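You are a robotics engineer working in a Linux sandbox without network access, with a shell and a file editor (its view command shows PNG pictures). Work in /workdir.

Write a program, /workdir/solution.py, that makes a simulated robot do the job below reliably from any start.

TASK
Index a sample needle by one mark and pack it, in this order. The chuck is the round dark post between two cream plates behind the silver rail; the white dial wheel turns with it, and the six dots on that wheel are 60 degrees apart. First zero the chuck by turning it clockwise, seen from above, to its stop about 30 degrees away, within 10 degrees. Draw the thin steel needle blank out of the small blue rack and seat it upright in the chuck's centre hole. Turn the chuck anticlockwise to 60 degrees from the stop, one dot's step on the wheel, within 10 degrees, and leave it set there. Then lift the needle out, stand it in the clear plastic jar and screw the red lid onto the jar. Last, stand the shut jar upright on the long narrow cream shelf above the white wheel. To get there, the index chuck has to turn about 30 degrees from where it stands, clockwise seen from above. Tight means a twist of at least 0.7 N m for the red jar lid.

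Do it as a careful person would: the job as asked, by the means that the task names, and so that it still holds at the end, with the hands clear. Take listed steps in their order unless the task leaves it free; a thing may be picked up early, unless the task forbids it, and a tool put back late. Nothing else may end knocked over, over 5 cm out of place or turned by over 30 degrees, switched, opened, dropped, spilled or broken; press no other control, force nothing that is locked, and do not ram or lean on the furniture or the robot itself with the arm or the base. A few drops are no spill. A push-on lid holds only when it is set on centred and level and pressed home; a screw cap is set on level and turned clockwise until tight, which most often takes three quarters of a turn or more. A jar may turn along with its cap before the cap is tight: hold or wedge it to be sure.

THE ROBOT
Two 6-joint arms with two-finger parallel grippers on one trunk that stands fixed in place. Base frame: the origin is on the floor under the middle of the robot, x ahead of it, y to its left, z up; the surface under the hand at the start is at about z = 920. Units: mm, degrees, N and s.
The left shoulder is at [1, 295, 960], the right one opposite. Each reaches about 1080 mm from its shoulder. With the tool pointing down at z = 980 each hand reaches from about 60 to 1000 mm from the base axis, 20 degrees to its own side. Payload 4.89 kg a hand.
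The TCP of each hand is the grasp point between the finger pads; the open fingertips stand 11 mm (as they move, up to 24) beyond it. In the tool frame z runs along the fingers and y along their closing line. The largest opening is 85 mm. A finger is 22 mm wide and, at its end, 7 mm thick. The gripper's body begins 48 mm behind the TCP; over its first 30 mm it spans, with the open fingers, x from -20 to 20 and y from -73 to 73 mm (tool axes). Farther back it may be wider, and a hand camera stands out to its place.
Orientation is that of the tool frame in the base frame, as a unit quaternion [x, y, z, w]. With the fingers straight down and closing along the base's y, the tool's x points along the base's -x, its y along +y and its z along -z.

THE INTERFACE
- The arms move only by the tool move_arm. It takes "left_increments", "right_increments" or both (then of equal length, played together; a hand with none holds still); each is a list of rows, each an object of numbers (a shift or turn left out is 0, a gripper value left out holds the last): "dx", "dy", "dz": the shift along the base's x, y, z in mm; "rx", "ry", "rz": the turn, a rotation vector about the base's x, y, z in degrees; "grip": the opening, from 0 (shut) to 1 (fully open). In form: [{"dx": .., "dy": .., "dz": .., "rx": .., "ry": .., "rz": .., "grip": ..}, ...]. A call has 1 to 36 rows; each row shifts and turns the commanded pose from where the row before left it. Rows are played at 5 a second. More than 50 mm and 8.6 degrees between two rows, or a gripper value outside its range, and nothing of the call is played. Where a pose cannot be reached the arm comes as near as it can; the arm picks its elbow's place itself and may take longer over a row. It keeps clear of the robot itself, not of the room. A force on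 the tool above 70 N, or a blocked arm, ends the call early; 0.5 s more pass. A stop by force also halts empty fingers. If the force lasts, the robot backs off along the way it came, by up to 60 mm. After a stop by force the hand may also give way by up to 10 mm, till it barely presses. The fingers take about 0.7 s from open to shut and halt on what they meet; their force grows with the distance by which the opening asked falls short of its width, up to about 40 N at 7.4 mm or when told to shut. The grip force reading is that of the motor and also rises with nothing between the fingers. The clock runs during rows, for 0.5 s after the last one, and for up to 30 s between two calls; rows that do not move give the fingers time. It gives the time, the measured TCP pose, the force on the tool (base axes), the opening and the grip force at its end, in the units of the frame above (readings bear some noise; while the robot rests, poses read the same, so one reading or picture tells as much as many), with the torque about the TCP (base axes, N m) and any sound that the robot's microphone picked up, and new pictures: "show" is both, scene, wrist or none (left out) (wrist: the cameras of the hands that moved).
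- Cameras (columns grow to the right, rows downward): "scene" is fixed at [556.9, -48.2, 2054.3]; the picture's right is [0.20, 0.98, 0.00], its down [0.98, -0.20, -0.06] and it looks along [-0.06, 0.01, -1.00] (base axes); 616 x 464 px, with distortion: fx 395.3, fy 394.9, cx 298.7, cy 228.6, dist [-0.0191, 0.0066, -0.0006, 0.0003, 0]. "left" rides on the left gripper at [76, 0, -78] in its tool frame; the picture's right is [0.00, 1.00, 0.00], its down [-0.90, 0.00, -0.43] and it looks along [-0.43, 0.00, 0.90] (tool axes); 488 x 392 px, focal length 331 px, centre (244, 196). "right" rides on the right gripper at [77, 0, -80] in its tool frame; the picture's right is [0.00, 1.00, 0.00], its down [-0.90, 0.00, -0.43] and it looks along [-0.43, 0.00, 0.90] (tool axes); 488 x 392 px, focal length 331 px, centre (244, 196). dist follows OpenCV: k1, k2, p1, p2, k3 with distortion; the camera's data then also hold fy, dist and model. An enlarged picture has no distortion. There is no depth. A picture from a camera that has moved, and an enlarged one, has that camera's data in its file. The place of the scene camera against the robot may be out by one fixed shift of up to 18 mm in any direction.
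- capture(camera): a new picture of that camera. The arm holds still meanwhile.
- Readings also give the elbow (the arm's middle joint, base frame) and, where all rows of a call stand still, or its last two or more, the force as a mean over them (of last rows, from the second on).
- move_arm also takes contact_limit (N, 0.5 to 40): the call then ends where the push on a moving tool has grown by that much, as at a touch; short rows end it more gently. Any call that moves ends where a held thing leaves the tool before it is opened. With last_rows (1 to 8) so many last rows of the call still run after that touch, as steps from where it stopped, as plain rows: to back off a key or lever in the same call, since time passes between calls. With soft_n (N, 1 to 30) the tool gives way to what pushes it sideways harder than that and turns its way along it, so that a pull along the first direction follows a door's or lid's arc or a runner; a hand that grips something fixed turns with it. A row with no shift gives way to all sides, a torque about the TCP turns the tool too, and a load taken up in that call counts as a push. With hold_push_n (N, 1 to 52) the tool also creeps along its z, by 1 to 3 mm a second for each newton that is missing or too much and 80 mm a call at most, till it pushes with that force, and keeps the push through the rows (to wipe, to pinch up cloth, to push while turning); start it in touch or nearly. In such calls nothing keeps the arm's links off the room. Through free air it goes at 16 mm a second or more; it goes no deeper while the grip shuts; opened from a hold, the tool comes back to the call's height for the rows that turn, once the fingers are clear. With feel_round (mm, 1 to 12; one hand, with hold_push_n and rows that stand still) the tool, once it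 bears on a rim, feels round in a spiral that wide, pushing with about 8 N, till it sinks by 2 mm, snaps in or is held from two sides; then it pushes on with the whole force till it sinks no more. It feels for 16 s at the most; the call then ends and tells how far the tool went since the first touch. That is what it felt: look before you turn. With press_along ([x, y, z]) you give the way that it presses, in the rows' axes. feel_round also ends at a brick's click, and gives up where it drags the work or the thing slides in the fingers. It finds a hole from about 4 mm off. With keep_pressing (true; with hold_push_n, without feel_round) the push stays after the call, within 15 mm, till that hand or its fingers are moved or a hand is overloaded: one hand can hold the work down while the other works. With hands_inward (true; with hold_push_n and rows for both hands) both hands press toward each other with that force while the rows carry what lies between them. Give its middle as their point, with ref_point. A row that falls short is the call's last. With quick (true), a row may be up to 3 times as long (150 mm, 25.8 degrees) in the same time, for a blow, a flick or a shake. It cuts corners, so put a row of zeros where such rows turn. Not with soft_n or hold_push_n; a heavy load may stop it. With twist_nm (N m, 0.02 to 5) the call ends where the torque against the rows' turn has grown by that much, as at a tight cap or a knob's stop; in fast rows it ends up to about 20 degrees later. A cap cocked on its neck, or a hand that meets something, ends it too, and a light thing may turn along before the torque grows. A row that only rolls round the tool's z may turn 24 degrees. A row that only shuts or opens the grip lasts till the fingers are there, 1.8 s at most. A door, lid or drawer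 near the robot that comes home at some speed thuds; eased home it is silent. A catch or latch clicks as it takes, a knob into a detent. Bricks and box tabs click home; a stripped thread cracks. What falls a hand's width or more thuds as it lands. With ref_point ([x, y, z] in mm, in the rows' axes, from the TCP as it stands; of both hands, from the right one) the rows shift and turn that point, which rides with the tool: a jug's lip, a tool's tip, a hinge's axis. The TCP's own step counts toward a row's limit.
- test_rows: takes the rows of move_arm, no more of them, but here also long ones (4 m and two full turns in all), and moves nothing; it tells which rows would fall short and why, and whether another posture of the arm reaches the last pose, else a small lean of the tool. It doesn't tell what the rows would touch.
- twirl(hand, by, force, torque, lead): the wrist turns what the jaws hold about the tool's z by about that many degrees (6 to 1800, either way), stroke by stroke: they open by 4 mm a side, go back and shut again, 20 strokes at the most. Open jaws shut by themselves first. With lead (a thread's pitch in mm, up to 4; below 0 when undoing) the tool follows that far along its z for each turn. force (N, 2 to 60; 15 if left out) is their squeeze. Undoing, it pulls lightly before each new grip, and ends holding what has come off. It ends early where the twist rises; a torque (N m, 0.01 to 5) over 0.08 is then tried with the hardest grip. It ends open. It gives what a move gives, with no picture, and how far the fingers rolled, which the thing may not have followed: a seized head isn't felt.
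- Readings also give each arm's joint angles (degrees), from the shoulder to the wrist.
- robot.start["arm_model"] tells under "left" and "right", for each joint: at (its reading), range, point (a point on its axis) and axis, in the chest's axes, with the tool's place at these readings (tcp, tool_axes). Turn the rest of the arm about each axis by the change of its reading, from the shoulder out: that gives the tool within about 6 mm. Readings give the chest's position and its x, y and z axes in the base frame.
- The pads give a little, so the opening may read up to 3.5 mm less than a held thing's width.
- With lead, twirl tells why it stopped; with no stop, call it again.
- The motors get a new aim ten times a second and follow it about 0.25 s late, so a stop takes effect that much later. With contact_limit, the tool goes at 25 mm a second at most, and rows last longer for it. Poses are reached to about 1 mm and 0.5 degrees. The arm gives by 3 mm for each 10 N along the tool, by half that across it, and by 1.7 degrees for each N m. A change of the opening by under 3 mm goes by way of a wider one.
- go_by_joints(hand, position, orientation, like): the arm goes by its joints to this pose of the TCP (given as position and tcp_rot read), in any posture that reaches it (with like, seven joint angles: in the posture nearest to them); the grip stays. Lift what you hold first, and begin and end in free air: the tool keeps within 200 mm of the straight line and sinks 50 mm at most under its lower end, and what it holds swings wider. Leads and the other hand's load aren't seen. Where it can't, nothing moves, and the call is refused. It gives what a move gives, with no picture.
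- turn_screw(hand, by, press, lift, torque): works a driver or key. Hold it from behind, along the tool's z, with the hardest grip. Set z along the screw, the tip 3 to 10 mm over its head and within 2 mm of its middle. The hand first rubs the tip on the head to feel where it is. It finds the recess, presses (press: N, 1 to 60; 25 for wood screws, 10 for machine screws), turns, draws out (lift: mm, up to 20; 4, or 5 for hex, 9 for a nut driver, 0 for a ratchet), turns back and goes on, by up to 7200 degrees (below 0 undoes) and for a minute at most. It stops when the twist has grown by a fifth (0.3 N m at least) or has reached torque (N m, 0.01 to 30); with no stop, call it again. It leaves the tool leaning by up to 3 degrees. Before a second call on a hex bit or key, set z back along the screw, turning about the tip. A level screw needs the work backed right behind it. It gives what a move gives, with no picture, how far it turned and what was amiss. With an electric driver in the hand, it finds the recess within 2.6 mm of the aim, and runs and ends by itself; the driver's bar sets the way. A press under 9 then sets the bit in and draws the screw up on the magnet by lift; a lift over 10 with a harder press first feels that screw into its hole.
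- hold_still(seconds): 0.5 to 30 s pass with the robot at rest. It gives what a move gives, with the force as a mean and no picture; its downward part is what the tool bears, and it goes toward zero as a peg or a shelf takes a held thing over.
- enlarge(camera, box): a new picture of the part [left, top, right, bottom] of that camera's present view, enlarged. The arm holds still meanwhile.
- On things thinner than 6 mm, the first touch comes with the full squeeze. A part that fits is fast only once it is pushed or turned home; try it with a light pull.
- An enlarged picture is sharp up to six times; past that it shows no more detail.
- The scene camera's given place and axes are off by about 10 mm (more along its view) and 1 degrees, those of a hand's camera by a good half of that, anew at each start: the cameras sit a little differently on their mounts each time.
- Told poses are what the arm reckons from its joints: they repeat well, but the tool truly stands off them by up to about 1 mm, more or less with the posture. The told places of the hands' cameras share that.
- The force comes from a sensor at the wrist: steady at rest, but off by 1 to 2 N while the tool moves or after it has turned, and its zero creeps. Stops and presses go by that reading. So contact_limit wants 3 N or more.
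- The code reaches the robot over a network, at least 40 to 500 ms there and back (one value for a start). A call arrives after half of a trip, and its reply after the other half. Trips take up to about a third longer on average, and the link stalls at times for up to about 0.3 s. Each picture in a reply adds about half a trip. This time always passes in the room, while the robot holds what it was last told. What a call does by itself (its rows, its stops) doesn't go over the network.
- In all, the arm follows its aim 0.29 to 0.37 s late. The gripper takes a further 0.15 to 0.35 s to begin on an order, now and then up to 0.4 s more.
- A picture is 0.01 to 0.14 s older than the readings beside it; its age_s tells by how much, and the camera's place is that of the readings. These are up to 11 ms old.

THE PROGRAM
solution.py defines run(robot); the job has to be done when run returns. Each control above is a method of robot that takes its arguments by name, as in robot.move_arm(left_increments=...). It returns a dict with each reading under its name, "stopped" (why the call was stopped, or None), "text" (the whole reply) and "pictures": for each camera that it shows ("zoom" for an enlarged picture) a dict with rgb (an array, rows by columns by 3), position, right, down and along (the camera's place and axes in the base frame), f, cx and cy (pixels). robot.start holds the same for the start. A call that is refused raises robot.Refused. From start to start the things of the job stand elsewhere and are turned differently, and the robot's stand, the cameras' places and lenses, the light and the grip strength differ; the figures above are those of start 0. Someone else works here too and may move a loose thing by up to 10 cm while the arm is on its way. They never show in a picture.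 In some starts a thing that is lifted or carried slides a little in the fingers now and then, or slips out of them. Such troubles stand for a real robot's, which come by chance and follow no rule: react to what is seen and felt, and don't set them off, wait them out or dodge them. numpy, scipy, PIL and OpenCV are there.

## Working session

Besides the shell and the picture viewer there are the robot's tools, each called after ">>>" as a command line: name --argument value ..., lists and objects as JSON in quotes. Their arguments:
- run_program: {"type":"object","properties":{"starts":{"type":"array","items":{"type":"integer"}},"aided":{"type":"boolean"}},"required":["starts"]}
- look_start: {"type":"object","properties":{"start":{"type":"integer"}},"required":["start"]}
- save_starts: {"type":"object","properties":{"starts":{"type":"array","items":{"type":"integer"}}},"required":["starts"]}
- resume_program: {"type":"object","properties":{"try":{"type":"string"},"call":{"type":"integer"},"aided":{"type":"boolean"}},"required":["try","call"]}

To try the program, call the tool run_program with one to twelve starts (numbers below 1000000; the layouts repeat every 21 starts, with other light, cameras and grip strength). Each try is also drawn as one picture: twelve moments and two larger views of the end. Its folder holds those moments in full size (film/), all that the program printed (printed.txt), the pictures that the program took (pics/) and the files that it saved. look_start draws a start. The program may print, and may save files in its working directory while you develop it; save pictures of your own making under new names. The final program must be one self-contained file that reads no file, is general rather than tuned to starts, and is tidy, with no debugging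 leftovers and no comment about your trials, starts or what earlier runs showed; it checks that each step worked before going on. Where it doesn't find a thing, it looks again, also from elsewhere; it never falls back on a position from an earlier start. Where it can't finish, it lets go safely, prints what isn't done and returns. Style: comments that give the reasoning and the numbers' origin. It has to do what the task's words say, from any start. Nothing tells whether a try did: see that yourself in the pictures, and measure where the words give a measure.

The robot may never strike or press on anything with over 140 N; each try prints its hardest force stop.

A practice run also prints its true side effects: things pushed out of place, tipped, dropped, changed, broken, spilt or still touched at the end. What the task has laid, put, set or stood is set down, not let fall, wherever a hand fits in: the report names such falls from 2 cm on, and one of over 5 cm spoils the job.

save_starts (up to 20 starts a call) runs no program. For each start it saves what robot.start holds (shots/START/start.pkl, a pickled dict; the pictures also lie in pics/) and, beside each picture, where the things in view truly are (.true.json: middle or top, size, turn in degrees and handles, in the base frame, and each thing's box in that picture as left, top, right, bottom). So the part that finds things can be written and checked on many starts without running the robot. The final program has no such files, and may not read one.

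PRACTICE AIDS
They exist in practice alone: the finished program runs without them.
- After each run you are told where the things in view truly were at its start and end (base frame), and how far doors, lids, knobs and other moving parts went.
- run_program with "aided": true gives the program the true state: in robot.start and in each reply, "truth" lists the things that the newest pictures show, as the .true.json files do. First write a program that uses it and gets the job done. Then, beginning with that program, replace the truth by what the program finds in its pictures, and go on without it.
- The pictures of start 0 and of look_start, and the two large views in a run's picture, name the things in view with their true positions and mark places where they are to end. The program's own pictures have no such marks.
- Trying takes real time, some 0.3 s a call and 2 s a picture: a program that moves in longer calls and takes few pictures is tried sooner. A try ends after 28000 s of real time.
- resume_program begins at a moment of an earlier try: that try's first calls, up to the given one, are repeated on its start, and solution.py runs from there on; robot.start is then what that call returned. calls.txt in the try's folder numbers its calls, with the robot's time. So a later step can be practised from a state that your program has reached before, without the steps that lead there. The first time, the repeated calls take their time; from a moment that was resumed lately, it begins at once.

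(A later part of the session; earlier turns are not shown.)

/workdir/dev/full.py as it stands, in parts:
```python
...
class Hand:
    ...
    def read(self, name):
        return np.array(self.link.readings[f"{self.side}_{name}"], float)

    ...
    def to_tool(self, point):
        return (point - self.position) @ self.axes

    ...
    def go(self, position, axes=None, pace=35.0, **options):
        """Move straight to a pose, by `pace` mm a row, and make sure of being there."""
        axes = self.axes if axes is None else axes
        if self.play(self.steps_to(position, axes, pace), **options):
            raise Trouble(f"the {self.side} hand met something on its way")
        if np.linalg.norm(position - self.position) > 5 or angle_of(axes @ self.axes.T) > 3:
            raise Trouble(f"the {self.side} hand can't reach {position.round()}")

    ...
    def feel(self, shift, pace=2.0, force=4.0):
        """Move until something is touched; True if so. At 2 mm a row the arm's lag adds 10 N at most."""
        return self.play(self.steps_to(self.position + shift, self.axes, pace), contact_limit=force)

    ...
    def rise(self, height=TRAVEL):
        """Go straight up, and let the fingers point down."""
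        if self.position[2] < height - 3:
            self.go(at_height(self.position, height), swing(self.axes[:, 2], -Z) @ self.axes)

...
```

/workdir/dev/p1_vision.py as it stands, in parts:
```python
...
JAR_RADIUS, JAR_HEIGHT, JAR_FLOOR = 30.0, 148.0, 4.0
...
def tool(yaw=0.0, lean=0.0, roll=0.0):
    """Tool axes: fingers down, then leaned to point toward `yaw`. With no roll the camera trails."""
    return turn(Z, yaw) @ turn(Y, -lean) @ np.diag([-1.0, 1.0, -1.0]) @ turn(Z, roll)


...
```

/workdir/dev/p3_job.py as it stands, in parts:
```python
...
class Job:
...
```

```bash
cd /workdir/dev && cat p9_shim.py mk.sh ed.py lg.sh show.py kin.py geo.py; ls; ls ..
```

```text
# ==== DEV SHIM
import time as _time, traceback as _tb, pickle as _pk, functools as _ft
_run = run; JOBS = []; states = {}; RESUME = None; SKIP = ()
_init = Job.__init__
def _jinit(s, robot):
    if RESUME:
        robot.start['pictures'] = {c: robot.capture(camera=c)['pictures'][c] for c in ('left', 'right')}
        for k, v in _pk.load(open('/workdir/shots/0/start.pkl', 'rb')).items(): robot.start.setdefault(k, v)
    _init(s, robot)
    if RESUME and RESUME[0]:
        a, seen, hs = _pk.loads(_pk.load(open(f'/workdir/runs/{RESUME[0]}/state.pkl', 'rb'))[RESUME[1]])
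        s.__dict__.update(a); s.seen = {globals()[k]: v for k, v in seen.items()}; s.left.__dict__.update(hs[0]); s.right.__dict__.update(hs[1])
    for k in SKIP: setattr(s, k, lambda: None)
    JOBS.append(s)
Job.__init__ = _jinit
def run(robot):
    np.set_printoptions(precision=1, suppress=True, linewidth=250)
    log = open('log.txt', 'w', buffering=1); T0 = _time.time(); n = [RESUME[1] if RESUME else 0]; last = {'r': robot.start}
    def P(*a): print(*a, file=log)
    def short(v):
        if isinstance(v, (tuple, list)): return '(' + ' '.join(short(x) for x in v) + ')'
        if isinstance(v, (float, np.floating)): return f'{v:.2f}'
        return ' '.join(str(v).split())
    class Proxy:
        start = robot.start; Refused = robot.Refused
        def __getattr__(s, name):
            def f(**k):
                n[0] += 1
                who = '>'.join(x.name for x in _tb.extract_stack() if x.name in Job.__dict__ and x.name != 'persist' or x.name in ('feel', 'twist', 'grip', 'release', 'settle'))
                who = '>'.join(who.split('>')[-2:])
                if JOBS:
                    j = JOBS[0]
                    states[n[0] - 1] = _pk.dumps(({a: b for a, b in j.__dict__.items() if a not in ('left', 'right', 'seen')}, {f.__name__: v for f, v in j.seen.items()},
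                        [{a: b for a, b in h.__dict__.items() if a not in ('link', 'camera')} for h in (j.left, j.right)]))
                    _pk.dump(states, open('state.pkl', 'wb'))
                r = getattr(robot, name)(**k)
                side = 'left' if 'left_increments' in k or k.get('hand') == 'left' else 'right'
                if name in ('capture', 'enlarge'): P(n[0], who, name)
                elif side + '_position' in r:
                    g = lambda q: short(np.array(r[side + '_' + q]))
                    extra = {a: b for a, b in r.items() if a in ('heard',) or 'went' in a or 'reach' in a or 'left the' in a}
                    P(n[0], f"{r['t']}s", who, side[0], g('position'), 'F' + g('wrist_force'), 'Mz', r[side + '_moment'][2], 'o' + g('opening'), 'j6', round(r[side + '_joint angles'][6]), (r['stopped'] or '').split(';')[0][:110], extra or '')
                for t in r.get('truth') or []:
                    if t['name'] in ('needle blank', 'needle jar', 'red jar lid', 'blue needle rack', 'index chuck'):
                        if 'right_position' in r: last['r'] = r
                        q = last['r']; Rm = Rotation.from_quat(q['right_tcp_rot']).as_matrix()
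                        w = np.r_[t['centre'], t.get('tilt') or t.get('now') or 0]; l = (w[:3] - q['right_position']) @ Rm
                        o = last.get(t['name'])
                        if o is None or (abs(w - o[0]).max() > 1.5 and abs(l - o[1]).max() > 1.6):
                            P('      TRUE', t['name'], w, t.get('yaw'), 'in tool ' + short(l) if np.linalg.norm(l) < 130 else ''); last[t['name']] = (w, l)
                        elif abs(w - o[0]).max() > 1.5: last[t['name']] = (w, o[1])
                        else: last[t['name']] = (o[0], l)
                return r
            return f
    def spy(name):
        f = globals()[name]
        @_ft.wraps(f)
        def g(*a, **k):
            t = _time.process_time(); r = f(*a, **k); t = _time.process_time() - t
            P('   ', name, short(r), f'[{t:.1f}s]' if t > .5 else ''); return r
        globals()[name] = g
    for name in list(globals()):
        if name.startswith(('find_', 'trace_', 'fit_')) and name != 'find_red_round': spy(name)
    def spym(name):
        f = getattr(Job, name)
        def g(*a, **k):
            r = f(*a, **k); P('   =', name, short(r)); return r
        setattr(Job, name, g)
    for name in ('read_chuck', 'sight_needle', 'tighten', 'sight_tip'):
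        if hasattr(Job, name): spym(name)
    def init(s, *a): Exception.__init__(s, *a); P('!!! TROUBLE', *a)
    Trouble.__init__ = init
    try: _run(Proxy())
    finally: P('real', round(_time.time() - T0))
#!/bin/bash
cd /workdir/dev; cat p1_vision.py p2_hand.py p3_job.py > full.py
if [ "$1" = final ]; then cp full.py ../solution.py; else cat full.py p9_shim.py $1 > ../solution.py; fi
python3 -c "import ast;ast.parse(open('/workdir/solution.py').read())"; python3 -m pyflakes full.py 2>/dev/null; wc -l full.py
def sub(f,*pairs):
    f='/workdir/dev/'+f
    s=open(f).read()
    for a,b in pairs:
        assert s.count(a)==1,(f,a,s.count(a))
        s=s.replace(a,b)
    open(f,'w').write(s)
def fn(f,name,new):
    """replace the function/method called name"""
    import ast
    f='/workdir/dev/'+f
    s=open(f).read();L=s.split('\n')
    n=[x for x in ast.walk(ast.parse(s)) if isinstance(x,ast.FunctionDef) and x.name==name]
    assert len(n)==1,(name,len(n))
    L[n[0].lineno-1:n[0].end_lineno]=new.strip('\n').split('\n') if new else []
    open(f,'w').write('\n'.join(L))
#!/bin/bash
# lg.sh RUN_startS [grep pattern] [width]
for d in /workdir/runs/$1*/; do echo "== $d"; sed 's/stopped in row/STOP/; s/the force on the tool changed by as much as was asked//; s/(right hand): //; s/  */ /g' $d/log.txt | grep -E "${2:-.}" | cut -c1-${3:-170}; done
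import sys,glob
from geo import *
a=sys.argv[1].split('_');run=sorted(glob.glob(f'/workdir/runs/{int(a[0]):03d}_start'+(a[1] if len(a)>1 else '*')))[0]
f=[x for x in sorted(glob.glob(run+'/pics/*.png')) if '000_' not in x]
if len(sys.argv)>2 and sys.argv[2]!='all': f=[f[i] for i in eval('np.r_['+sys.argv[2]+']') if i<len(f)]
print([x.split('/')[-1][:-4] for x in f])
sheet(f,'/workdir/dev/m.png',int(sys.argv[3]) if len(sys.argv)>3 else 4,float(sys.argv[4]) if len(sys.argv)>4 else .7)
"""offline kinematics + rough clearance model"""
import pickle,numpy as np
from scipy.spatial.transform import Rotation as Rot
from scipy.optimize import least_squares
M=pickle.load(open('/workdir/shots/0/start.pkl','rb'))['arm_model']
CH=np.array([0,0,960.])
def frame(z,x):
    z=np.array(z,float);z/=np.linalg.norm(z);x=np.array(x,float);x=x-z*(x@z);x/=np.linalg.norm(x)
    return np.c_[x,np.cross(z,x),z]
DOWN=frame([0,0,-1],[-1,0,0])
def Rz(a): return Rot.from_euler('z',a,degrees=True).as_matrix()
def Ry(a): return Rot.from_euler('y',a,degrees=True).as_matrix()
def tool(yaw=0,lean=0,roll=0): return Rz(yaw)@Ry(-lean)@DOWN@Rz(roll)
def fk(h,q,all=False):
    m=M[h];R=np.eye(3);t=np.zeros(3);pts=[];axs=[]
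    for i in range(7):
        p=np.array(m['point'][i]);a=np.array(m['axis'][i])
        pts.append(R@p+t+CH);axs.append(R@a)
        Ri=Rot.from_rotvec(a*np.radians(q[i]-m['at'][i])).as_matrix()
        t=t+R@(p-Ri@p);R=R@Ri
    P=R@np.array(m['tcp'])+t+CH;T=R@np.array(m['tool_axes']).T
    return (P,T,pts,axs) if all else (P,T)
IDX=[0,1,3,4,5,6]
def ik(h,P,T,q0=None):
    q0=np.array(M[h]['at'] if q0 is None else q0,float)
    rg=np.array(M[h]['range'])[IDX]
    def res(x):
        q=q0.copy();q[IDX]=x;p,t=fk(h,q)
        return np.r_[p-P,300*Rot.from_matrix(t@T.T).as_rotvec()]
    s=least_squares(res,np.clip(q0[IDX],rg[:,0]+.1,rg[:,1]-.1),bounds=(rg[:,0],rg[:,1]),max_nfev=60)
    q=q0.copy();q[IDX]=s.x;return q,np.linalg.norm(s.fun)
def seg(a,b,r,n,name): return [(a+(b-a)*s,r,name) for s in np.linspace(0,1,n)]
def spheres(h,q,opening=85):
    P,T,p,a=fk(h,q,True);S=[]
    lat=(p[4]-p[5]);lat/=np.linalg.norm(lat)
    S+=seg(p[1],p[3]-lat*131,58,8,'upper')+seg(p[3]-lat*150,p[3],60,3,'elbow')+seg(p[3],p[4],42,12,'fore')
    w2=P-T[:,2]*242;d=(w2-p[5])/100
    S+=seg(p[4]+lat*25,p[5],44,5,'w1')+seg(p[5]-d*25,w2,44,4,'w2')+seg(w2-T[:,2]*25,P-T[:,2]*140,42,5,'w3')
    L=[]
    for z in (-70,-90,-110,-130):
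        for an in np.arange(0,360,30): L.append(((37.5*np.cos(np.radians(an)),37.5*np.sin(np.radians(an)),z),'body'))
    for y in (-15,15):
        for x,z in [(65,-85),(90,-73),(103,-98),(78,-111)]: L.append(((x,y,z),'cam'))
    for y in (-20,0,20):
        for z in (-68,-90,-110): L.append(((-58,y,z),'box'))
    o=opening/2;tip=11+13*np.sqrt(max(0,1-(opening/85)**2))
    for s in (-1,1):
        for x in (-1,1):
            for xx,yy,zz in [(11,o+7,tip),(11,o+8,tip-12),(11,o+10,tip-25),(13,o+14,tip-38),(14,o+31,tip-48),(14,o+31,tip-56),(14,68,-85)]: L.append(((x*xx,s*yy,zz),'finger'))
    S+=[(P+T@np.array(v),0,n) for v,n in L]
    return S
def world(c):
    x,y=c[0]-685,c[1]+133
    B={'table':(260,1300,-900,400,800,920),'rail':(552,615,-700,230,920,968),'plateL':(650,720,-83,-63,920,1046),'plateR':(650,720,-203,-183,920,1046),
     'pallets':(649,773,-414,-230,920,1207),'shelf':(760,840,-190,210,1064,1078),'housing':(670,765,-20,170,920,1005),'wheel':(650,672,20,116,930,1022),
     'hopper':(555,880,265,480,1150,1330),'hopperlow':(560,880,235,480,920,1150),'knobbox':(500,560,370,470,1130,1250),'ring':(900,1030,-270,-140,1285,1600),'post':(950,1090,-60,40,920,1230),'card':(383,417,297,393,920,990)}
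    return {k:(np.array(v[0::2])+[x,y,0],np.array(v[1::2])+[x,y,0]) for k,v in B.items()}
def clear(S,W,n=3):
    out={}
    for k,(lo,hi) in W.items():
        for p,r,nm in S:
            d=np.linalg.norm(np.maximum(0,np.maximum(lo-p,p-hi)))-r
            if d<out.get((k,nm),1e9): out[(k,nm)]=d
    return [(k[0]+'/'+k[1],int(v)) for k,v in sorted(out.items(),key=lambda kv:kv[1])[:n]]
def mutual(S1,S2):
    return min((int(np.linalg.norm(p-q)-r-s),a,b) for p,r,a in S1 for q,s,b in S2)
import pickle,json,numpy as np,cv2
from PIL import Image
def cam(s,c='scene'): return pickle.load(open(f'/workdir/shots/{s}/start.pkl','rb'))['pictures'][c]
def load(path):
    d=json.load(open(path.replace('.png','.json')))
    d={k:(np.array(v) if isinstance(v,list) else v) for k,v in d.items()}
    d['rgb']=np.array(Image.open(path).convert('RGB')); return d
def ray(c,u,v):
    K=np.array([[c['f'],0,c['cx']],[0,c.get('fy',c['f']),c['cy']],[0,0,1.]])
    x,y=cv2.undistortPoints(np.array([[[u,v]]],float),K,np.array(c.get('dist',np.zeros(5)),float)).ravel()
    d=c['along']+x*c['right']+y*c['down']; return np.array(c['position'],float),d/np.linalg.norm(d)
def tri(*rays):
    A=np.zeros((3,3));b=np.zeros(3)
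    for o,d in rays:
        P=np.eye(3)-np.outer(d,d);A+=P;b+=P@o
    p=np.linalg.solve(A,b)
    return p.round(1),[round(float(np.linalg.norm(np.cross(p-o,d))),1) for o,d in rays]
def onz(r,z):
    o,d=r; return (o+d*(z-o[2])/d[2]).round(1)
def proj(c,p):
    q=np.array(p)-c['position']; z=q@c['along']; return np.array([c['cx']+c['f']*(q@c['right'])/z,c['cy']+c['f']*(q@c['down'])/z]).T
def sheet(paths,out,cols=3,scale=1):
    ims=[Image.open(p).convert('RGB') if isinstance(p,str) else Image.fromarray(p) for p in paths]
    ims=[i.resize((int(i.width*scale),int(i.height*scale)),Image.LANCZOS) for i in ims]
    w=max(i.width for i in ims);h=max(i.height for i in ims)
    W=Image.new('RGB',(w*min(cols,len(ims)),h*((len(ims)+cols-1)//cols)))
    for k,i in enumerate(ims): W.paste(i,(w*(k%cols),h*(k//cols)))
    W.save(out)
__pycache__
ba.py
ed.py
full.py
geo.py
k1.py
k2.py
k3.py
k4.py
k5.py
k6.py
k7.py
kin.py
lg.sh
lib.py
m.png
m0.png
m1.png
m2.png
m3.png
mk.sh
p1_vision.py
p2_hand.py
p3_job.py
p9_shim.py
show.py
t2.py
truths.py
tv1.py
tv2.py
tv3.py
x1.py
dev
pics
runs
shots
solution.py
start0
```

```bash
cd /workdir/dev && ./lg.sh 020 "TROUBLE|swing_left" 260; ls ../runs/020_start2005 ../runs/020_start2005/film
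```

```text
== /workdir/runs/020_start1004/
2 5.7s park_left>swing_left l [ 379.9 550.1 1302.2] F[2.1 5.4 1.8] Mz -0.44 o85.3 j6 0 
123 240.2s hold_jar>swing_left l [ 230.9 120. 1301.9] F[0.6 5. 2. ] Mz -0.75 o85.3 j6 0 
!!! TROUBLE the robot refused go_by_joints: it found no way there; nothing moved
!!! TROUBLE the robot refused go_by_joints: it found no way there; nothing moved
== /workdir/runs/020_start2005/
2 5.6s park_left>swing_left l [ 379.4 550.2 1302.5] F[-0.4 -3.2 -0.2] Mz 0.25 o85.2 j6 0 
!!! TROUBLE what the right hand held has slipped out
== /workdir/runs/020_start3006/
2 5.8s park_left>swing_left l [ 380. 550.3 1302. ] F[-2.1 -0.7 4.8] Mz -0.12 o85.1 j6 0 
113 233.4s hold_jar>swing_left l [ 195.5 102.4 1302.2] F[-2.4 0.5 1.1] Mz 0.21 o85.1 j6 0 
!!! TROUBLE the lid does not meet the jar
!!! TROUBLE the robot refused go_by_joints: it found no way there; nothing moved
== /workdir/runs/020_start4008/
2 5.6s park_left>swing_left l [ 379.8 550. 1302.6] F[-4.3 -4.9 -5. ] Mz 0.16 o85.3 j6 0 
112 203.3s hold_jar>swing_left l [ 243.6 127.5 1302.4] F[-3.3 -2.7 -4. ] Mz 0.59 o85.3 j6 0 
!!! TROUBLE the robot refused go_by_joints: it found no way there; nothing moved
152 286.9s free_left>swing_left l [ 264. 141.1 1302.2] F[-3.3 -3.4 -4.5] Mz 0.66 o85.0 j6 0 
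153 289.5s free_left>swing_left l [ 380.2 550.4 1302.3] F[-3.9 -5.6 -6.1] Mz 0.25 o85.0 j6 0 
!!! TROUBLE the jar is not to be seen
!!! TROUBLE the jar is not to be seen
== /workdir/runs/020_start5009/
!!! TROUBLE the robot refused go_by_joints: it found no way there; nothing moved
!!! TROUBLE the robot refused go_by_joints: it found no way there; nothing moved
== /workdir/runs/020_start6010/
2 5.6s park_left>swing_left l [ 380. 550.3 1301.9] F[-1. -3.9 -6.5] Mz 0.24 o85.2 j6 0 
112 186.1s hold_jar>swing_left l [ 241.3 126.3 1302.2] F[-1.4 -0.7 -6.4] Mz 0.14 o85.2 j6 0 
!!! TROUBLE the robot refused go_by_joints: it found no way there; nothing moved
152 264.2s free_left>swing_left l [ 258.9 137.2 1301.7] F[-0.9 -0.6 -6. ] Mz 0.11 o84.8 j6 0 
153 266.6s free_left>swing_left l [ 379.6 550.4 1302.6] F[-1.3 -4.5 -6.5] Mz 0.3 o84.8 j6 0 
!!! TROUBLE the jar is not to be seen
!!! TROUBLE the jar is not to be seen
../runs/020_start2005:
calls.txt
film
film.png
log.txt
pics
printed.txt
solution.py
state.pkl

../runs/020_start2005/film:
00_0s.png
01_12s.png
02_30s.png
03_42s.png
04_53s.png
05_67s.png
06_86s.png
07_106s.png
08_120s.png
09_136s.png
10_164s.png
11_166s.png
```

```bash
cd /workdir/dev && ./lg.sh 020_start3006 . 190 | sed -n '130,250p'
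```

```text
85 177.1s stand_needle_in_jar r [ 333.5 -27. 1117.5] F[0. 1.1 0.4] Mz -0.03 o3.2 j6 39 
86 stand_needle_in_jar>confirm enlarge
 find_open_jar [334.1 -26.8 920. ] 
87 179.3s stand_needle_in_jar>settle r [ 333.5 -26.9 1117.4] F[0. 0.7 0.5] Mz -0.03 o3.2 j6 39 
88 180.8s stand_needle_in_jar>settle r [ 334.2 -26.4 1117.1] F[0. 0.5 0.4] Mz -0.01 o3.2 j6 39 
89 182.2s stand_needle_in_jar>settle r [ 334.2 -26.4 1117.1] F[0. 0.4 0. ] Mz -0.03 o3.2 j6 39 
90 183.7s stand_needle_in_jar>settle r [ 334.8 -27.3 1117. ] F[-0.6 0.5 0.1] Mz -0.03 o3.2 j6 39 
91 190.5s stand_needle_in_jar>feel r [ 334.8 -27.2 1063.7] F[0.3 0.2 0.6] Mz 0.02 o3.2 j6 39 
92 192.9s stand_needle_in_jar>release r [ 334.7 -27.3 1063.7] F[0. 0.4 0.7] Mz 0.02 o6.8 j6 39 
93 195.3s stand_needle_in_jar r [ 334.7 -27.3 1063.8] F[0.3 0.7 0.7] Mz 0.02 o6.8 j6 39 
94 197.3s stand_needle_in_jar r [ 334.6 -27.5 1071.6] F[ 0. 0.2 -0.4] Mz -0.02 o5.2 j6 39 
95 199.2s stand_needle_in_jar>release r [ 334.6 -27.5 1071.6] F[ 0. 0.3 -0.3] Mz -0.01 o0.0 j6 39 
96 202.2s stand_needle_in_jar r [ 333.2 -26.5 1138.8] F[ 0.2 -0.2 0.2] Mz 0.0 o0.0 j6 39 
97 204.0s take_lid>hover_over r [ 333.3 -26.6 1229.7] F[0.4 0.1 0.1] Mz 0.01 o0.0 j6 39 
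98 205.4s take_lid>hover_over r [ 334.1 -26.1 1230.4] F[ 0.3 0.1 -0.2] Mz 0.02 o0.0 j6 39 
99 take_lid>hover_over capture
 find_open_jar [333.1 -26.7 920. ] 
100 208.1s hover_over>search r [ 370.3 -0.1 1309.5] F[0.3 0.1 0.2] Mz 0.0 o0.0 j6 38 
101 hover_over>search capture
 find_lid [ 380.8 -199.9 920. ] 
102 211.5s take_lid>hover_over r [ 381. -199.8 1229.8] F[0.2 0.4 0.1] Mz 0.02 o0.0 j6 15 
103 take_lid>hover_over capture
 find_lid [ 379.9 -199.6 920. ] 
104 214.7s shut_jar>take_lid r [ 379.4 -199.7 1169.6] F[-0.1 0.9 0.7] Mz 0.04 o72.7 j6 -21 
105 take_lid>confirm enlarge
 find_lid [ 378.9 -200.1 920. ] 
106 217.8s shut_jar>take_lid r [ 379.2 -199.9 985.1] F[0.1 1.1 0.7] Mz 0.02 o72.7 j6 -21 
107 take_lid>confirm enlarge
 find_lid [ 379.7 -200.8 920. ] 
108 221.7s shut_jar>take_lid r [ 380.4 -201.3 944.6] F[ 0.2 -0.4 0. ] Mz 0.0 o72.7 j6 -21 
109 224.7s take_lid>grip r [ 380.3 -201.3 944.7] F[-0.1 -0.1 0.1] Mz 0.0 o50.4 j6 -21 
110 227.3s shut_jar>take_lid r [ 379.2 -201.5 1169.9] F[-0.1 0.1 -0.7] Mz -0.02 o50.4 j6 -21 
111 229.6s shut_jar>hold_jar r [ 383.5 -26. 1169.6] F[ 0.6 -1.4 -0.3] Mz -0.02 o50.4 j6 36 
112 hold_jar>confirm enlarge
 find_open_jar [332.2 -27.1 920. ] 
113 233.4s hold_jar>swing_left l [ 195.5 102.4 1302.2] F[-2.4 0.5 1.1] Mz 0.21 o85.1 j6 0 
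114 235.6s shut_jar>hold_jar l [ 277.4 43.6 1170.9] F[-2.7 0.5 -0.2] Mz 0.29 o85.1 j6 -3 
115 237.9s shut_jar>hold_jar l [ 288.7 27.5 1024.4] F[-2.4 0.6 0.1] Mz 0.23 o85.1 j6 -3 
116 hold_jar>confirm enlarge
 find_open_jar [332.3 -27.2 920. ] 
117 241.1s shut_jar>hold_jar l [ 326.3 -19.7 1017.1] F[-2.9 0.7 0.2] Mz 0.29 o85.1 j6 -2 
118 243.3s hold_jar>grip l [ 326.3 -19.5 1017.1] F[-2.6 0.7 0.1] Mz 0.25 o58.9 j6 -2 
119 249.9s wind_wrist>twist r [ 384.1 -25.8 1169.6] F[-0.5 1. 0. ] Mz -0.02 o50.4 j6 -165 
120 251.7s shut_jar r [ 285.5 -44.9 1143.3] F[-0.4 1.7 0.3] Mz 0.0 o50.4 j6 -159 
121 shut_jar>confirm enlarge
 find_open_jar [332.6 -27.7 920. ] 
122 254.1s shut_jar r [ 332.2 -28. 1138.1] F[-0.7 1.8 -0.2] Mz -0.02 o50.4 j6 -162 
123 255.9s shut_jar r [ 332.5 -27.7 1105.4] F[-0.8 1.4 1. ] Mz 0.0 o50.0 j6 -162 
124 260.2s shut_jar>feel r [ 332.6 -27.6 1076.4] F[-0.2 0.2 0.1] Mz 0.01 o50.0 j6 -162 
!!! TROUBLE the lid does not meet the jar
125 262.5s get_clear r [ 332.8 -27.5 1230. ] F[ 0.1 0.1 -1.6] Mz -0.04 o50.0 j6 -162 
126 268.9s wind_wrist>twist r [ 332.9 -27.5 1229.8] F[ 0.5 -1.9 -1.5] Mz -0.01 o50.0 j6 39 
127 271.2s free_left>release l [ 326. -19.6 1017.1] F[-2.9 0.2 -0.1] Mz 0.33 o84.8 j6 -2 
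128 273.3s get_clear>free_left l [ 283.8 35.1 1025.9] F[-3. 0.2 0. ] Mz 0.33 o84.8 j6 -3 
129 275.6s get_clear>free_left l [ 284. 35.6 1169.3] F[-2.8 0.4 -0.5] Mz 0.3 o84.8 j6 -3 
!!! TROUBLE the robot refused go_by_joints: it found no way there; nothing moved
real 390
```

```bash
cd /workdir/dev && ./lg.sh 020_start2005 . 190 | tail -32; tail -5 ../runs/020_start2005/calls.txt | cut -c1-400
```

```text
61 121.5s index_chuck>stroke r [ 676.1 -113.7 1069.3] F[0.3 0.1 0.3] Mz 0.01 o68.4 j6 92 
62 123.8s index_chuck>read_chuck r [ 685.1 -132.1 1174.6] F[ 0.1 -0.9 0.5] Mz 0.02 o68.4 j6 108 
63 index_chuck>read_chuck enlarge
 = read_chuck 60.00
64 126.8s index_chuck>stroke r [ 686.7 -111.6 1068.7] F[ 0.2 0. -0.6] Mz 0.01 o68.4 j6 124 
65 129.4s index_chuck>stroke r [ 686.3 -125.1 1048.3] F[-0.3 -0.7 0.8] Mz 0.03 o68.4 j6 123 
66 132.0s stroke>grip r [ 686.2 -125. 1048.3] F[ 0.2 -0.5 0.6] Mz 0.04 o58.0 j6 123 
67 136.3s stroke>twist r [ 681.3 -125.8 1048.5] F[-6.6 -0.1 2.6] Mz -0.11 o58.0 j6 90 
68 138.5s stroke>release r [ 681.3 -125.8 1048.4] F[-0.4 1. 0.7] Mz 0.0 o68.8 j6 90 
69 140.1s index_chuck>stroke r [ 676.6 -113.1 1069.6] F[ 0.1 0.5 -0.1] Mz -0.03 o68.8 j6 91 
70 142.4s index_chuck>read_chuck r [ 685.1 -132.8 1174.7] F[-0.5 -0.7 0.5] Mz -0.03 o68.8 j6 108 
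71 index_chuck>read_chuck enlarge
 = read_chuck 90.00
72 144.9s take_needle_from_chuck>sight_needle r [ 685.1 -132.5 1183.2] F[-0.6 -0.8 0.7] Mz -0.02 o24.4 j6 110 
73 take_needle_from_chuck>sight_needle enlarge
 trace_needle ([ 685.6 -132.2 1043. ] [ 685.9 -132.2 1107. ] 0.36) 
74 148.9s take_needle_from_chuck>sight_needle r [ 685.5 -132.3 1184.4] F[-1.7 0. 2.1] Mz 0.09 o24.4 j6 29 
75 take_needle_from_chuck>sight_needle enlarge
 trace_needle ([ 685.1 -132.5 1043. ] [ 685.1 -132.5 1107. ] 0.48) 
 = sight_needle ([ 685.5 -132.7 1039. ] [ 0. -0. 1.])
76 151.3s take_needle_from_chuck>draw_needle r [ 686.2 -132.7 1148.8] F[-2.5 -0.4 2.3] Mz 0.11 o24.4 j6 29 
77 take_needle_from_chuck>draw_needle enlarge
 trace_needle ([ 685.5 -133. 1043. ] [ 685.8 -133. 1107. ] 0.50) 
78 154.1s take_needle_from_chuck>draw_needle r [ 686.4 -132.5 1132.2] F[ 0.1 -0.4 -0.1] Mz 0.0 o24.4 j6 29 
79 156.2s draw_needle>grip r [ 686.4 -132.6 1132.3] F[-0.1 -0.3 -0.5] Mz -0.01 o3.2 j6 29 
80 159.4s take_needle_from_chuck>draw_needle r [ 686.1 -132.6 1178. ] F[ 0.1 -0.4 0. ] Mz -0.02 o3.2 j6 29 
81 161.0s stand_needle_in_jar>hover_over r [ 685.1 -133. 1230.3] F[-0.2 0.4 0.6] Mz -0.01 o3.2 j6 29 
82 164.3s hover_over>search r [ 371.6 0.4 1309.3] F[ 0.2 -0.2 0. ] Mz -0.01 o0.0 j6 38 {'heard': 'thud, thud'}
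!!! TROUBLE what the right hand held has slipped out
83 capture
84 capture
real 216
80 159.4 s move_arm
81 161.0 s move_arm
82 164.3 s move_arm
83 164.7 s capture
84 165.3 s capture
```

```bash
cd /workdir/dev && ./lg.sh 020_start6010 . 190 | sed -n '/hold_jar/,$p' | head -60; ls ../runs/020_start3006/film ../runs/020_start3006/pics | tail -30; cat ../runs/020_start3006/printed.txt
```

```text
110 183.5s shut_jar>hold_jar r [ 480.6 -11.7 1169.6] F[-0.1 -0.9 -0.7] Mz -0.03 o50.9 j6 31 
111 hold_jar>confirm enlarge
 find_open_jar [431.3 -12.2 920. ] 
112 186.1s hold_jar>swing_left l [ 241.3 126.3 1302.2] F[-1.4 -0.7 -6.4] Mz 0.14 o85.2 j6 0 
113 188.3s shut_jar>hold_jar l [ 366.9 49.4 1171. ] F[-3. 0.5 -6.5] Mz 0.21 o85.2 j6 -2 
114 190.4s shut_jar>hold_jar l [ 380.5 35.3 1024.2] F[-2.9 0.1 -6.1] Mz 0.22 o85.2 j6 -2 
115 hold_jar>confirm enlarge
 find_open_jar [431.3 -12.2 920. ] 
116 192.7s shut_jar>hold_jar l [ 424.8 -5.4 1016.9] F[-1.8 0.1 -5.7] Mz 0.13 o85.2 j6 -2 
117 195.3s hold_jar>grip l [ 424.6 -5.4 1017.1] F[-2. -0.5 -5.3] Mz 0.2 o59.5 j6 -2 
118 201.2s wind_wrist>twist r [ 480.4 -11.7 1169.8] F[-1. 0.1 2.9] Mz 0.07 o50.9 j6 -165 
119 202.8s shut_jar r [ 383.2 -26.4 1143.2] F[0. 0.5 2.8] Mz 0.07 o50.9 j6 -160 
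120 shut_jar>confirm enlarge
 find_open_jar [430.2 -12.8 920. ] 
121 204.3s shut_jar r [ 430.1 -12.6 1137.5] F[-1.4 0.4 3.1] Mz 0.08 o50.9 j6 -162 
122 205.8s shut_jar r [ 430. -13.3 1105.5] F[-0.6 0.2 3. ] Mz 0.08 o50.9 j6 -162 
123 208.5s shut_jar>feel r [ 430. -13.1 1092.4] F[-0.2 -0.1 0.8] Mz 0.01 o50.9 j6 -162 STOP 10 
124 212.9s shut_jar r [ 431.4 -11.7 1084.2] F[-0.8 -0.1 0.7] Mz -0.02 o50.9 j6 -162 STOP 4 it sank and bears again, or is held from two sides {'the right tool went since the first touch': [1
125 220.0s screw_down>twist r [ 431.5 -11.5 1081.8] F[-1.1 -1.2 7.4] Mz -0.08 o50.9 j6 17 
126 228.0s screw_down>twist r [ 431.4 -11.7 1081.3] F[ 0.5 -2.4 8.4] Mz 0.16 o50.9 j6 85 
127 229.7s screw_down>twist r [ 431.5 -11.7 1081.3] F[ 1.7 -1.7 -4.6] Mz -0.21 o50.9 j6 92 STOP 5 the torque grew by the amount asked 
128 230.9s tighten>twist r [ 431.4 -11.7 1081.3] F[ 1.6 -1.3 -5.8] Mz -0.03 o50.9 j6 93 
129 232.0s tighten>twist r [ 431.1 -11.8 1081.3] F[ 1.5 -1.9 -5.9] Mz 0.36 o50.9 j6 94 
130 233.2s tighten>twist r [ 430.9 -11.9 1081.3] F[ 1.7 -1.9 -6.1] Mz 0.6 o50.9 j6 95 
131 234.4s tighten>twist r [ 431.1 -11.7 1081.3] F[ 0.6 -2.7 -6. ] Mz 0.65 o50.9 j6 96 
132 235.5s tighten>twist r [ 431. -11.8 1081.3] F[ 1. -2.4 -6.1] Mz 0.7 o50.9 j6 97 
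133 236.7s tighten>twist r [ 431.3 -11.5 1081.3] F[-0.1 -3.4 -5.9] Mz 0.74 o50.9 j6 98 
134 237.8s tighten>twist r [ 430.9 -11.7 1081.3] F[ 0.8 -2.4 -6. ] Mz 0.75 o50.9 j6 99 
135 239.0s tighten>twist r [ 430.7 -11.8 1081.3] F[ 0.9 -1.3 -6.4] Mz 0.73 o50.9 j6 100 
136 240.1s tighten>twist r [ 431. -11.7 1081.4] F[ 0. -1.8 -6.2] Mz 0.69 o50.9 j6 101 
137 241.3s tighten>twist r [ 431.5 -11.8 1081.2] F[-1. -1.5 -5.6] Mz 0.62 o50.9 j6 102 
138 242.4s tighten>twist r [ 430.6 -12. 1081.4] F[ 0.8 -0.6 -6. ] Mz 0.58 o50.9 j6 103 
139 243.6s tighten>twist r [ 430.9 -11.3 1081.5] F[-0.3 -2.2 -5.7] Mz 0.53 o50.9 j6 104 
140 245.4s tighten>release r [ 431.5 -12.2 1081.4] F[ 1.7 -2.2 -6.3] Mz -0.17 o60.4 j6 104 
141 247.1s shut_jar>tighten r [ 430.7 -10.9 1126.6] F[ 1.5 -1.6 -6.5] Mz -0.19 o60.4 j6 104 
 = tighten 0.94
142 248.7s shut_jar>free_left r [ 430.4 -10.9 1230. ] F[ 2. -1.6 -6.8] Mz -0.18 o60.4 j6 104 
143 251.4s wind_wrist>twist r [ 430.3 -11. 1229.8] F[ 0.9 -1.1 -4. ] Mz -0.11 o60.4 j6 34 
144 253.4s free_left>release l [ 425. -5.3 1017.1] F[-2.4 0.5 -6.2] Mz 0.16 o84.8 j6 -2 
145 255.1s shut_jar>free_left l [ 375.2 42.6 1024.4] F[-1.5 -0.2 -5.9] Mz 0.12 o84.8 j6 -2 
146 257.1s shut_jar>free_left l [ 375.2 42.7 1170.3] F[-2.2 -0.1 -7. ] Mz 0.18 o84.8 j6 -2 
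!!! TROUBLE the robot refused go_by_joints: it found no way there; nothing moved
148 258.4s wind_wrist>twist r [ 430.2 -11. 1229.8] F[ 1.6 -1.5 -4.4] Mz -0.09 o60.4 j6 34 
149 259.7s free_left>release l [ 375.2 42.7 1170.3] F[-2.4 -0.1 -6.6] Mz 0.19 o84.8 j6 -2 
150 261.5s get_clear>free_left l [ 324.8 91.2 1178.8] F[-2.3 -0.6 -5.7] Mz 0.25 o84.8 j6 -4 
151 262.6s get_clear>free_left l [ 324.8 91.3 1170.7] F[-1.7 -0.5 -5.9] Mz 0.16 o84.8 j6 -4 
152 264.2s free_left>swing_left l [ 258.9 137.2 1301.7] F[-0.9 -0.6 -6. ] Mz 0.11 o84.8 j6 0 
153 266.6s free_left>swing_left l [ 379.6 550.4 1302.6] F[-1.3 -4.5 -6.5] Mz 0.3 o84.8 j6 0 
154 267.8s take_lid>hover_over r [ 430.7 -13.1 1229.9] F[ 1. -0.9 -4.3] Mz -0.1 o60.4 j6 33 
155 take_lid>hover_over capture
 find_open_jar None 
156 269.5s hover_over>search r [ 369.8 -0.5 1309.6] F[ 1.5 -1.2 -4.5] Mz -0.12 o60.4 j6 39 
157 hover_over>search capture
 find_open_jar None 
158 272.0s hover_over>search r [ 369.7 -179.3 1310.2] F[ 0.8 -0.7 -4.2] Mz -0.11 o60.4 j6 18 
159 hover_over>search capture
 find_open_jar None 
160 275.2s hover_over>search r [ 370.1 169.8 1310. ] F[ 1.4 -1.5 -3.9] Mz -0.1 o60.4 j6 51 
161 hover_over>search capture
 find_open_jar None 
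091_zoom.json
091_zoom.png
094_zoom.json
094_zoom.png
096_zoom.json
096_zoom.png
103_right.json
103_right.png
105_right.json
105_right.png
108_zoom.json
108_zoom.png
110_zoom.json
110_zoom.png
125_right.json
125_right.png
128_right.json
128_right.png
130_right.json
130_right.png
132_zoom.json
132_zoom.png
135_zoom.json
135_zoom.png
141_zoom.json
141_zoom.png
145_zoom.json
145_zoom.png
151_zoom.json
151_zoom.png
Stopped: the robot refused go_by_joints: it found no way there; nothing moved. Not done: screwing the lid on; standing the jar on the shelf
```

View /workdir/runs/020_start3006/film.png

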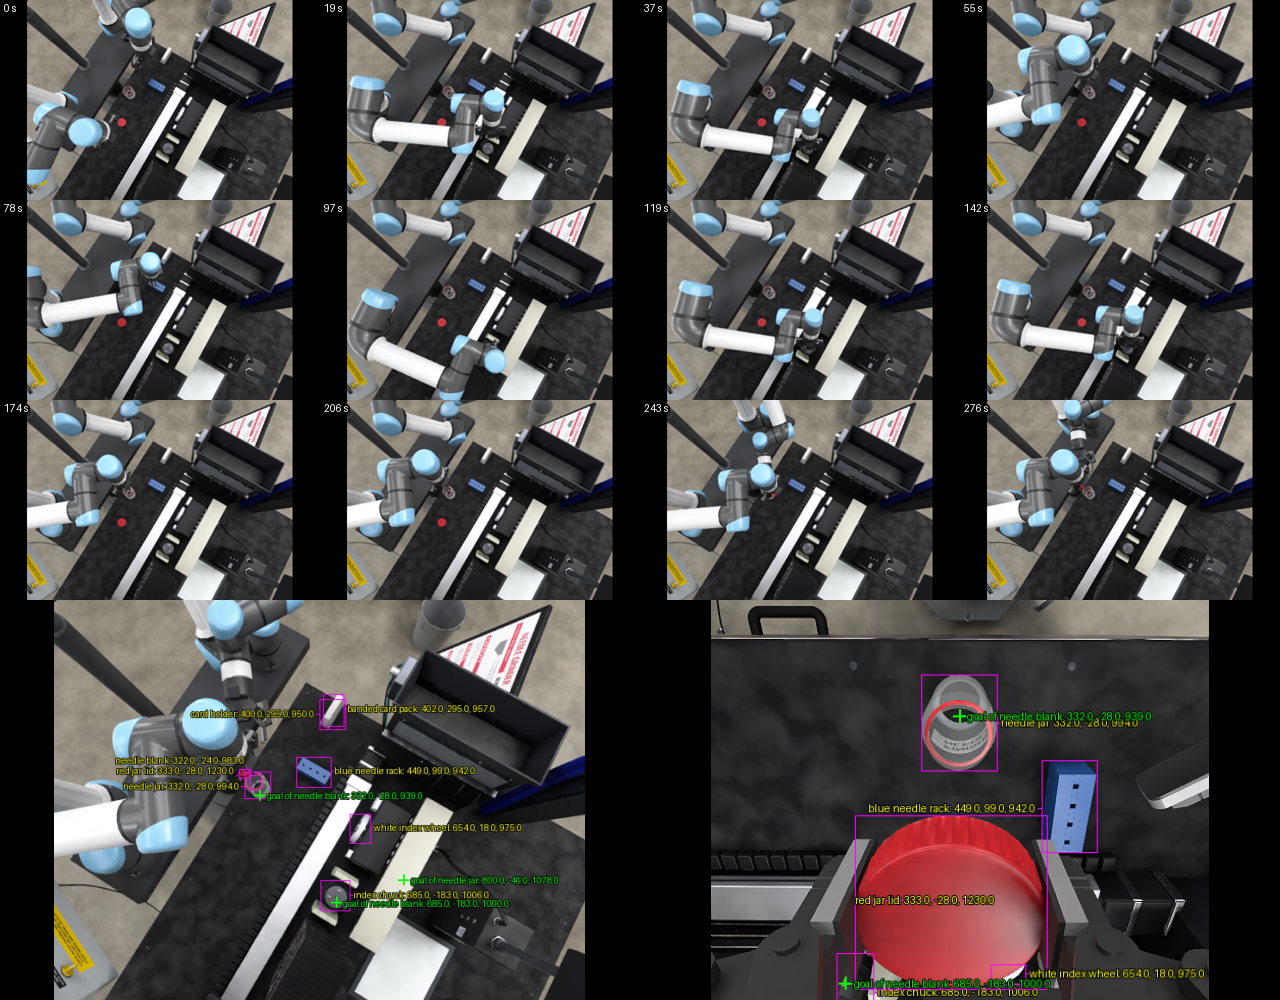

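```bash
cd /workdir/dev && python3 show.py 20_3006 -5:0 5 0.6; cat x1.py
```

```text
['132_zoom', '135_zoom', '141_zoom', '145_zoom', '151_zoom']

RESUME=(None,40)
def _run(robot):
    j=Job(robot);h=j.right;h.mount=np.array(MOUNT);j.machine_yaw=0;j.rail=np.array([596,-183,965.]);j.pinch=np.array([0,0,18.5]);j.tip=np.array([0,0,132.2]);bore=np.array([684.8,-183.7,1039])
    eye,sight=j.sight_tip();j.tip=eye+sight*(j.tip[2]-eye[2])/sight[2];print(j.tip)
    h.go(at_height(bore,TRAVEL));h.go(*j.aim_needle(bore+18*Z));bore=find_bore(h.close_up(bore,60),bore,4);h.play([[0,0,-16]])
    out=[]
    for r in (.6,1.2):
      for a in range(0,360,45):
        h.play([bore+r*heading(a)+2*Z-h.to_base(j.tip)]);e0=h.to_base(j.tip)-bore
        h.play([[0,0,-1]]*4);e=h.to_base(j.tip)-bore;F=h.read('wrist_force');out.append(f"{e0[:2]}{e}{'MISS' if F[2]>3 else 'in'}")
        if r==.6 and a in(0,180): h.close_up(bore,30)
        h.play([[0,0,4]])
    print(*out,sep='\n')
MOUNT=[-3,-.1,-.1,-.2,-.2,-.3]
```

View /workdir/dev/m.png

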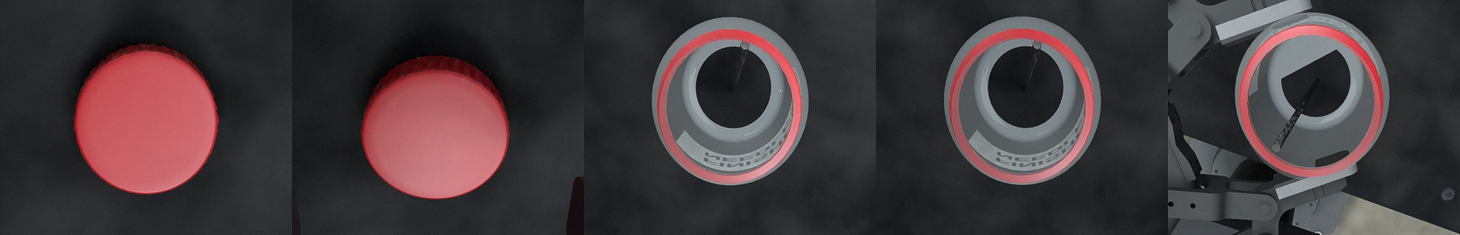

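```bash
cd /workdir/dev && cat > x1.py <<'EOF'

RESUME=('020_start3006',121)
def _run(robot):
    j=Job(robot);h=j.right
    def T(tag):
        r=robot.capture(camera='right')
        for t in r['truth']:
            if t['name']=='red jar lid': print(tag,h.position,h.read('opening'),h.read('grip_force'),h.read('wrist_force'),'lid',h.to_tool(np.array(t['centre'])),t.get('tilt'))
    jar=np.array([332.6,-27.7,920])
    T('a')
    on_rim = jar + (JAR_HEIGHT + 25) * Z
    h.go(on_rim + 45 * Z);T('b')
    h.go(on_rim + 12 * Z, pace=15.0);T('c')
    print(h.feel(-14*Z,force=5.));T('d')
    print(h.feel(-14*Z,force=5.));T('e')
    print(h.link.readings['text'])
EOF
./mk.sh x1.py
```

```text
1008 full.py
```

>>> resume_program --try "020_start3006" --call 121 --aided true

```text
start 3006: the program ran to its end; ended at 267 s after 11 calls; force stops 0; side effects: needle jar is still touched; needle jar/cap is still touched; picture: runs/021_start3006/film.png
truly, at the start (base frame, mm): index chuck middle [685.0, -183.0, 1006.0], turned to 30.0 degrees (shut 0.0, open 240.0); needle blank middle [415.0, 98.0, 986.0], turned -90.0 degrees; index chuck bore top [685.0, -183.0, 1000.0], turned -60.0 degrees; needle jar middle [334.0, -26.0, 994.0], turned 120.0 degrees; narrow feed shelf top [800.0, -40.0, 1078.0], turned -90.0 degrees; needle pallet middle [711.0, -372.0, 1196.0], turned -90.0 degrees; needle pallet middle [710.0, -371.0, 1176.0], turned -91.0 degrees; blue needle rack middle [449.0, 100.0, 942.0], turned 0.0 degrees; red jar lid middle [380.0, -200.0, 927.0], turned -90.0 degrees; needle pallet middle [711.0, -373.0, 1155.0], turned -90.0 degrees; needle pallet middle [710.0, -372.0, 1135.0], turned -90.0 degrees; needle pallet middle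 [711.0, -371.0, 1114.0], turned -91.0 degrees; banded card pack middle [402.0, 295.0, 957.0], turned -90.0 degrees; needle pallet middle [710.0, -373.0, 1094.0], turned -90.0 degrees; card holder middle [400.0, 295.0, 950.0], turned -90.0 degrees; needle pallet middle [711.0, -372.0, 1073.0], turned -90.0 degrees
truly, at the end (base frame, mm): index chuck middle [685.0, -183.0, 1006.0], turned to 60.4 degrees (shut 0.0, open 240.0); needle blank middle [322.0, -25.0, 983.0], turned -61.0 degrees; index chuck bore top [685.0, -183.0, 1000.0], turned -30.0 degrees; needle jar middle [332.0, -28.0, 994.0], turned 119.0 degrees; narrow feed shelf top [800.0, -40.0, 1078.0], turned -90.0 degrees; red jar lid middle [333.0, -28.0, 1070.0], turned 71.0 degrees; blue needle rack middle [449.0, 99.0, 942.0], turned 0.0 degrees; banded card pack middle [402.0, 295.0, 957.0], turned -90.0 degrees; white index wheel middle [654.0, 18.0, 975.0], turned to 60.4 degrees (shut 0.0, open 240.0); card holder middle [400.0, 295.0, 950.0], turned -90.0 degrees
truly, parts that move: index chuck turns from 0 (shut) to 240 (open) degrees: 30 at the start, 0.4 to 60.5 on the way, 60.4 at the end; white index wheel turns from 0 (shut) to 240 (open) degrees: 30 at the start, 0.4 to 60.5 on the way, 60.4 at the end
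a [ 285.4  -45.  1143.2] 50.4 30.0 [-0.4  1.5  0.5] lid [-0.4 -0.1 13.2] 0
b [ 332.5  -27.5 1137.8] 50.4 29.7 [-0.5  0.9  0.4] lid [ 0.3  0.7 13.8] 0
c [ 332.4  -27.7 1105.3] 50.0 28.6 [-0.3  2.2  0.7] lid [-0.5  0.2  6.3] 0
False
d [ 332.5  -27.8 1091. ] 50.0 29.0 [ 0.3 -0.7 -0.7] lid [-0.5  0.   6. ] 0
False
e [ 332.7  -27.6 1076.7] 50.0 29.9 [-0.3 -0.2  0.2] lid [0.1 0.5 6.7] 0
t: 266.0
left_position: [326.0, -19.5, 1017.1]
left_tcp_rot: [0.672, -0.33, 0.595, 0.292]
left_wrist_force: [-2.7, 0.6, 0.0]
left_moment: [-0.01, -0.06, 0.28]
left_opening: 58.9
left_grip_force: 30.9
left_joint angles: [35.5, -8.0, 0.0, 134.9, 29.6, -73.3, -2.1]
left_elbow: [7.9, 448.9, 1380.9]
right_position: [332.7, -27.6, 1076.7]
right_tcp_rot: [0.984, 0.176, 0.0, -0.002]
right_wrist_force: [-0.3, -0.2, 0.2]
right_moment: [0.02, -0.03, 0.0]
right_opening: 50.0
right_grip_force: 29.9
right_joint angles: [38.8, -3.8, 0.0, 103.4, 99.7, 89.8, -161.5]
right_elbow: [34.0, -431.9, 1384.0]
right joints allow a turn about the tool's z of: [330.0, -10.0]
chest position: [-0.1, 0.1, 960.0]
chest axes: [[1.0, 0.0, 0.0], [0.0, 1.0, 0.0], [0.0, 0.0, 1.0]]
```

```bash
cd /workdir/dev && ./lg.sh 020_start2005 "seat_needle|sight_tip|find_tip" 150; cat > x1.py <<'EOF'

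RESUME=('020_start2005',80)
def _run(robot):
    j=Job(robot);h=j.right;h.load=None
    def T(tag):
        r=robot.capture(camera='right')
        print(tag,h.position,h.read('opening'),h.read('grip_force'),h.link.readings.get('heard'),[(h.to_tool(np.array(t['centre'])),t.get('tilt')) for t in r['truth'] if t['name']=='needle blank'])
    T('a');h.rise();T('b')
    for p in np.linspace(h.position,[370,0,1310],5)[1:]:
        h.go(p,tool());T('c')
EOF
./mk.sh x1.py
```

```text
== /workdir/runs/020_start2005/
30 seat_needle>take_needle_from_rack capture
40 76.6s seat_needle>sight_tip r [ 371.2 202.8 1230.5] F[-0.3 -0.4 -0.5] Mz -0.01 o3.2 j6 8 
41 80.0s seat_needle>sight_tip r [ 539.1 -129.8 1230.2] F[ 0.7 -0.7 -0.8] Mz -0.06 o3.2 j6 18 
42 seat_needle>sight_tip enlarge
 find_tip [252.3 144.9] 
 = sight_tip ([ 85.7 3.7 -83.3] [-0.4 -0. 1. ])
43 82.7s seat_needle r [ 685.3 -132.3 1229.9] F[ 1. -1. -1.2] Mz -0.05 o3.2 j6 14 
44 84.4s seat_needle r [ 684.7 -131.7 1190.2] F[ 0.5 -0.6 -0.3] Mz -0.05 o3.2 j6 15 
45 seat_needle enlarge
46 86.4s seat_needle>settle r [ 684.7 -131.7 1190.2] F[ 0.6 -1.2 -0.8] Mz -0.04 o3.2 j6 15 
47 87.8s seat_needle>settle r [ 683.8 -132.3 1190.1] F[ 0.8 -0.5 -0.9] Mz -0.07 o3.2 j6 15 
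48 89.2s seat_needle>settle r [ 683.8 -132.3 1190.1] F[ 0.5 -0.7 -0.6] Mz -0.05 o3.2 j6 15 
49 90.6s seat_needle>settle r [ 685.2 -132.3 1190. ] F[ 0.3 -1. -0.9] Mz -0.05 o3.2 j6 15 
50 97.8s seat_needle>feel r [ 684.7 -132. 1132.2] F[0.7 0.3 1.2] Mz -0.01 o3.2 j6 15 STOP 32 
51 100.0s seat_needle>release r [ 684.7 -132. 1132.2] F[0.4 0.2 0.4] Mz 0.0 o24.1 j6 15 
52 102.0s seat_needle r [ 684.5 -132. 1176.7] F[ 0.7 0.1 -0.7] Mz -0.01 o24.1 j6 15 
53 seat_needle enlarge
1008 full.py
```

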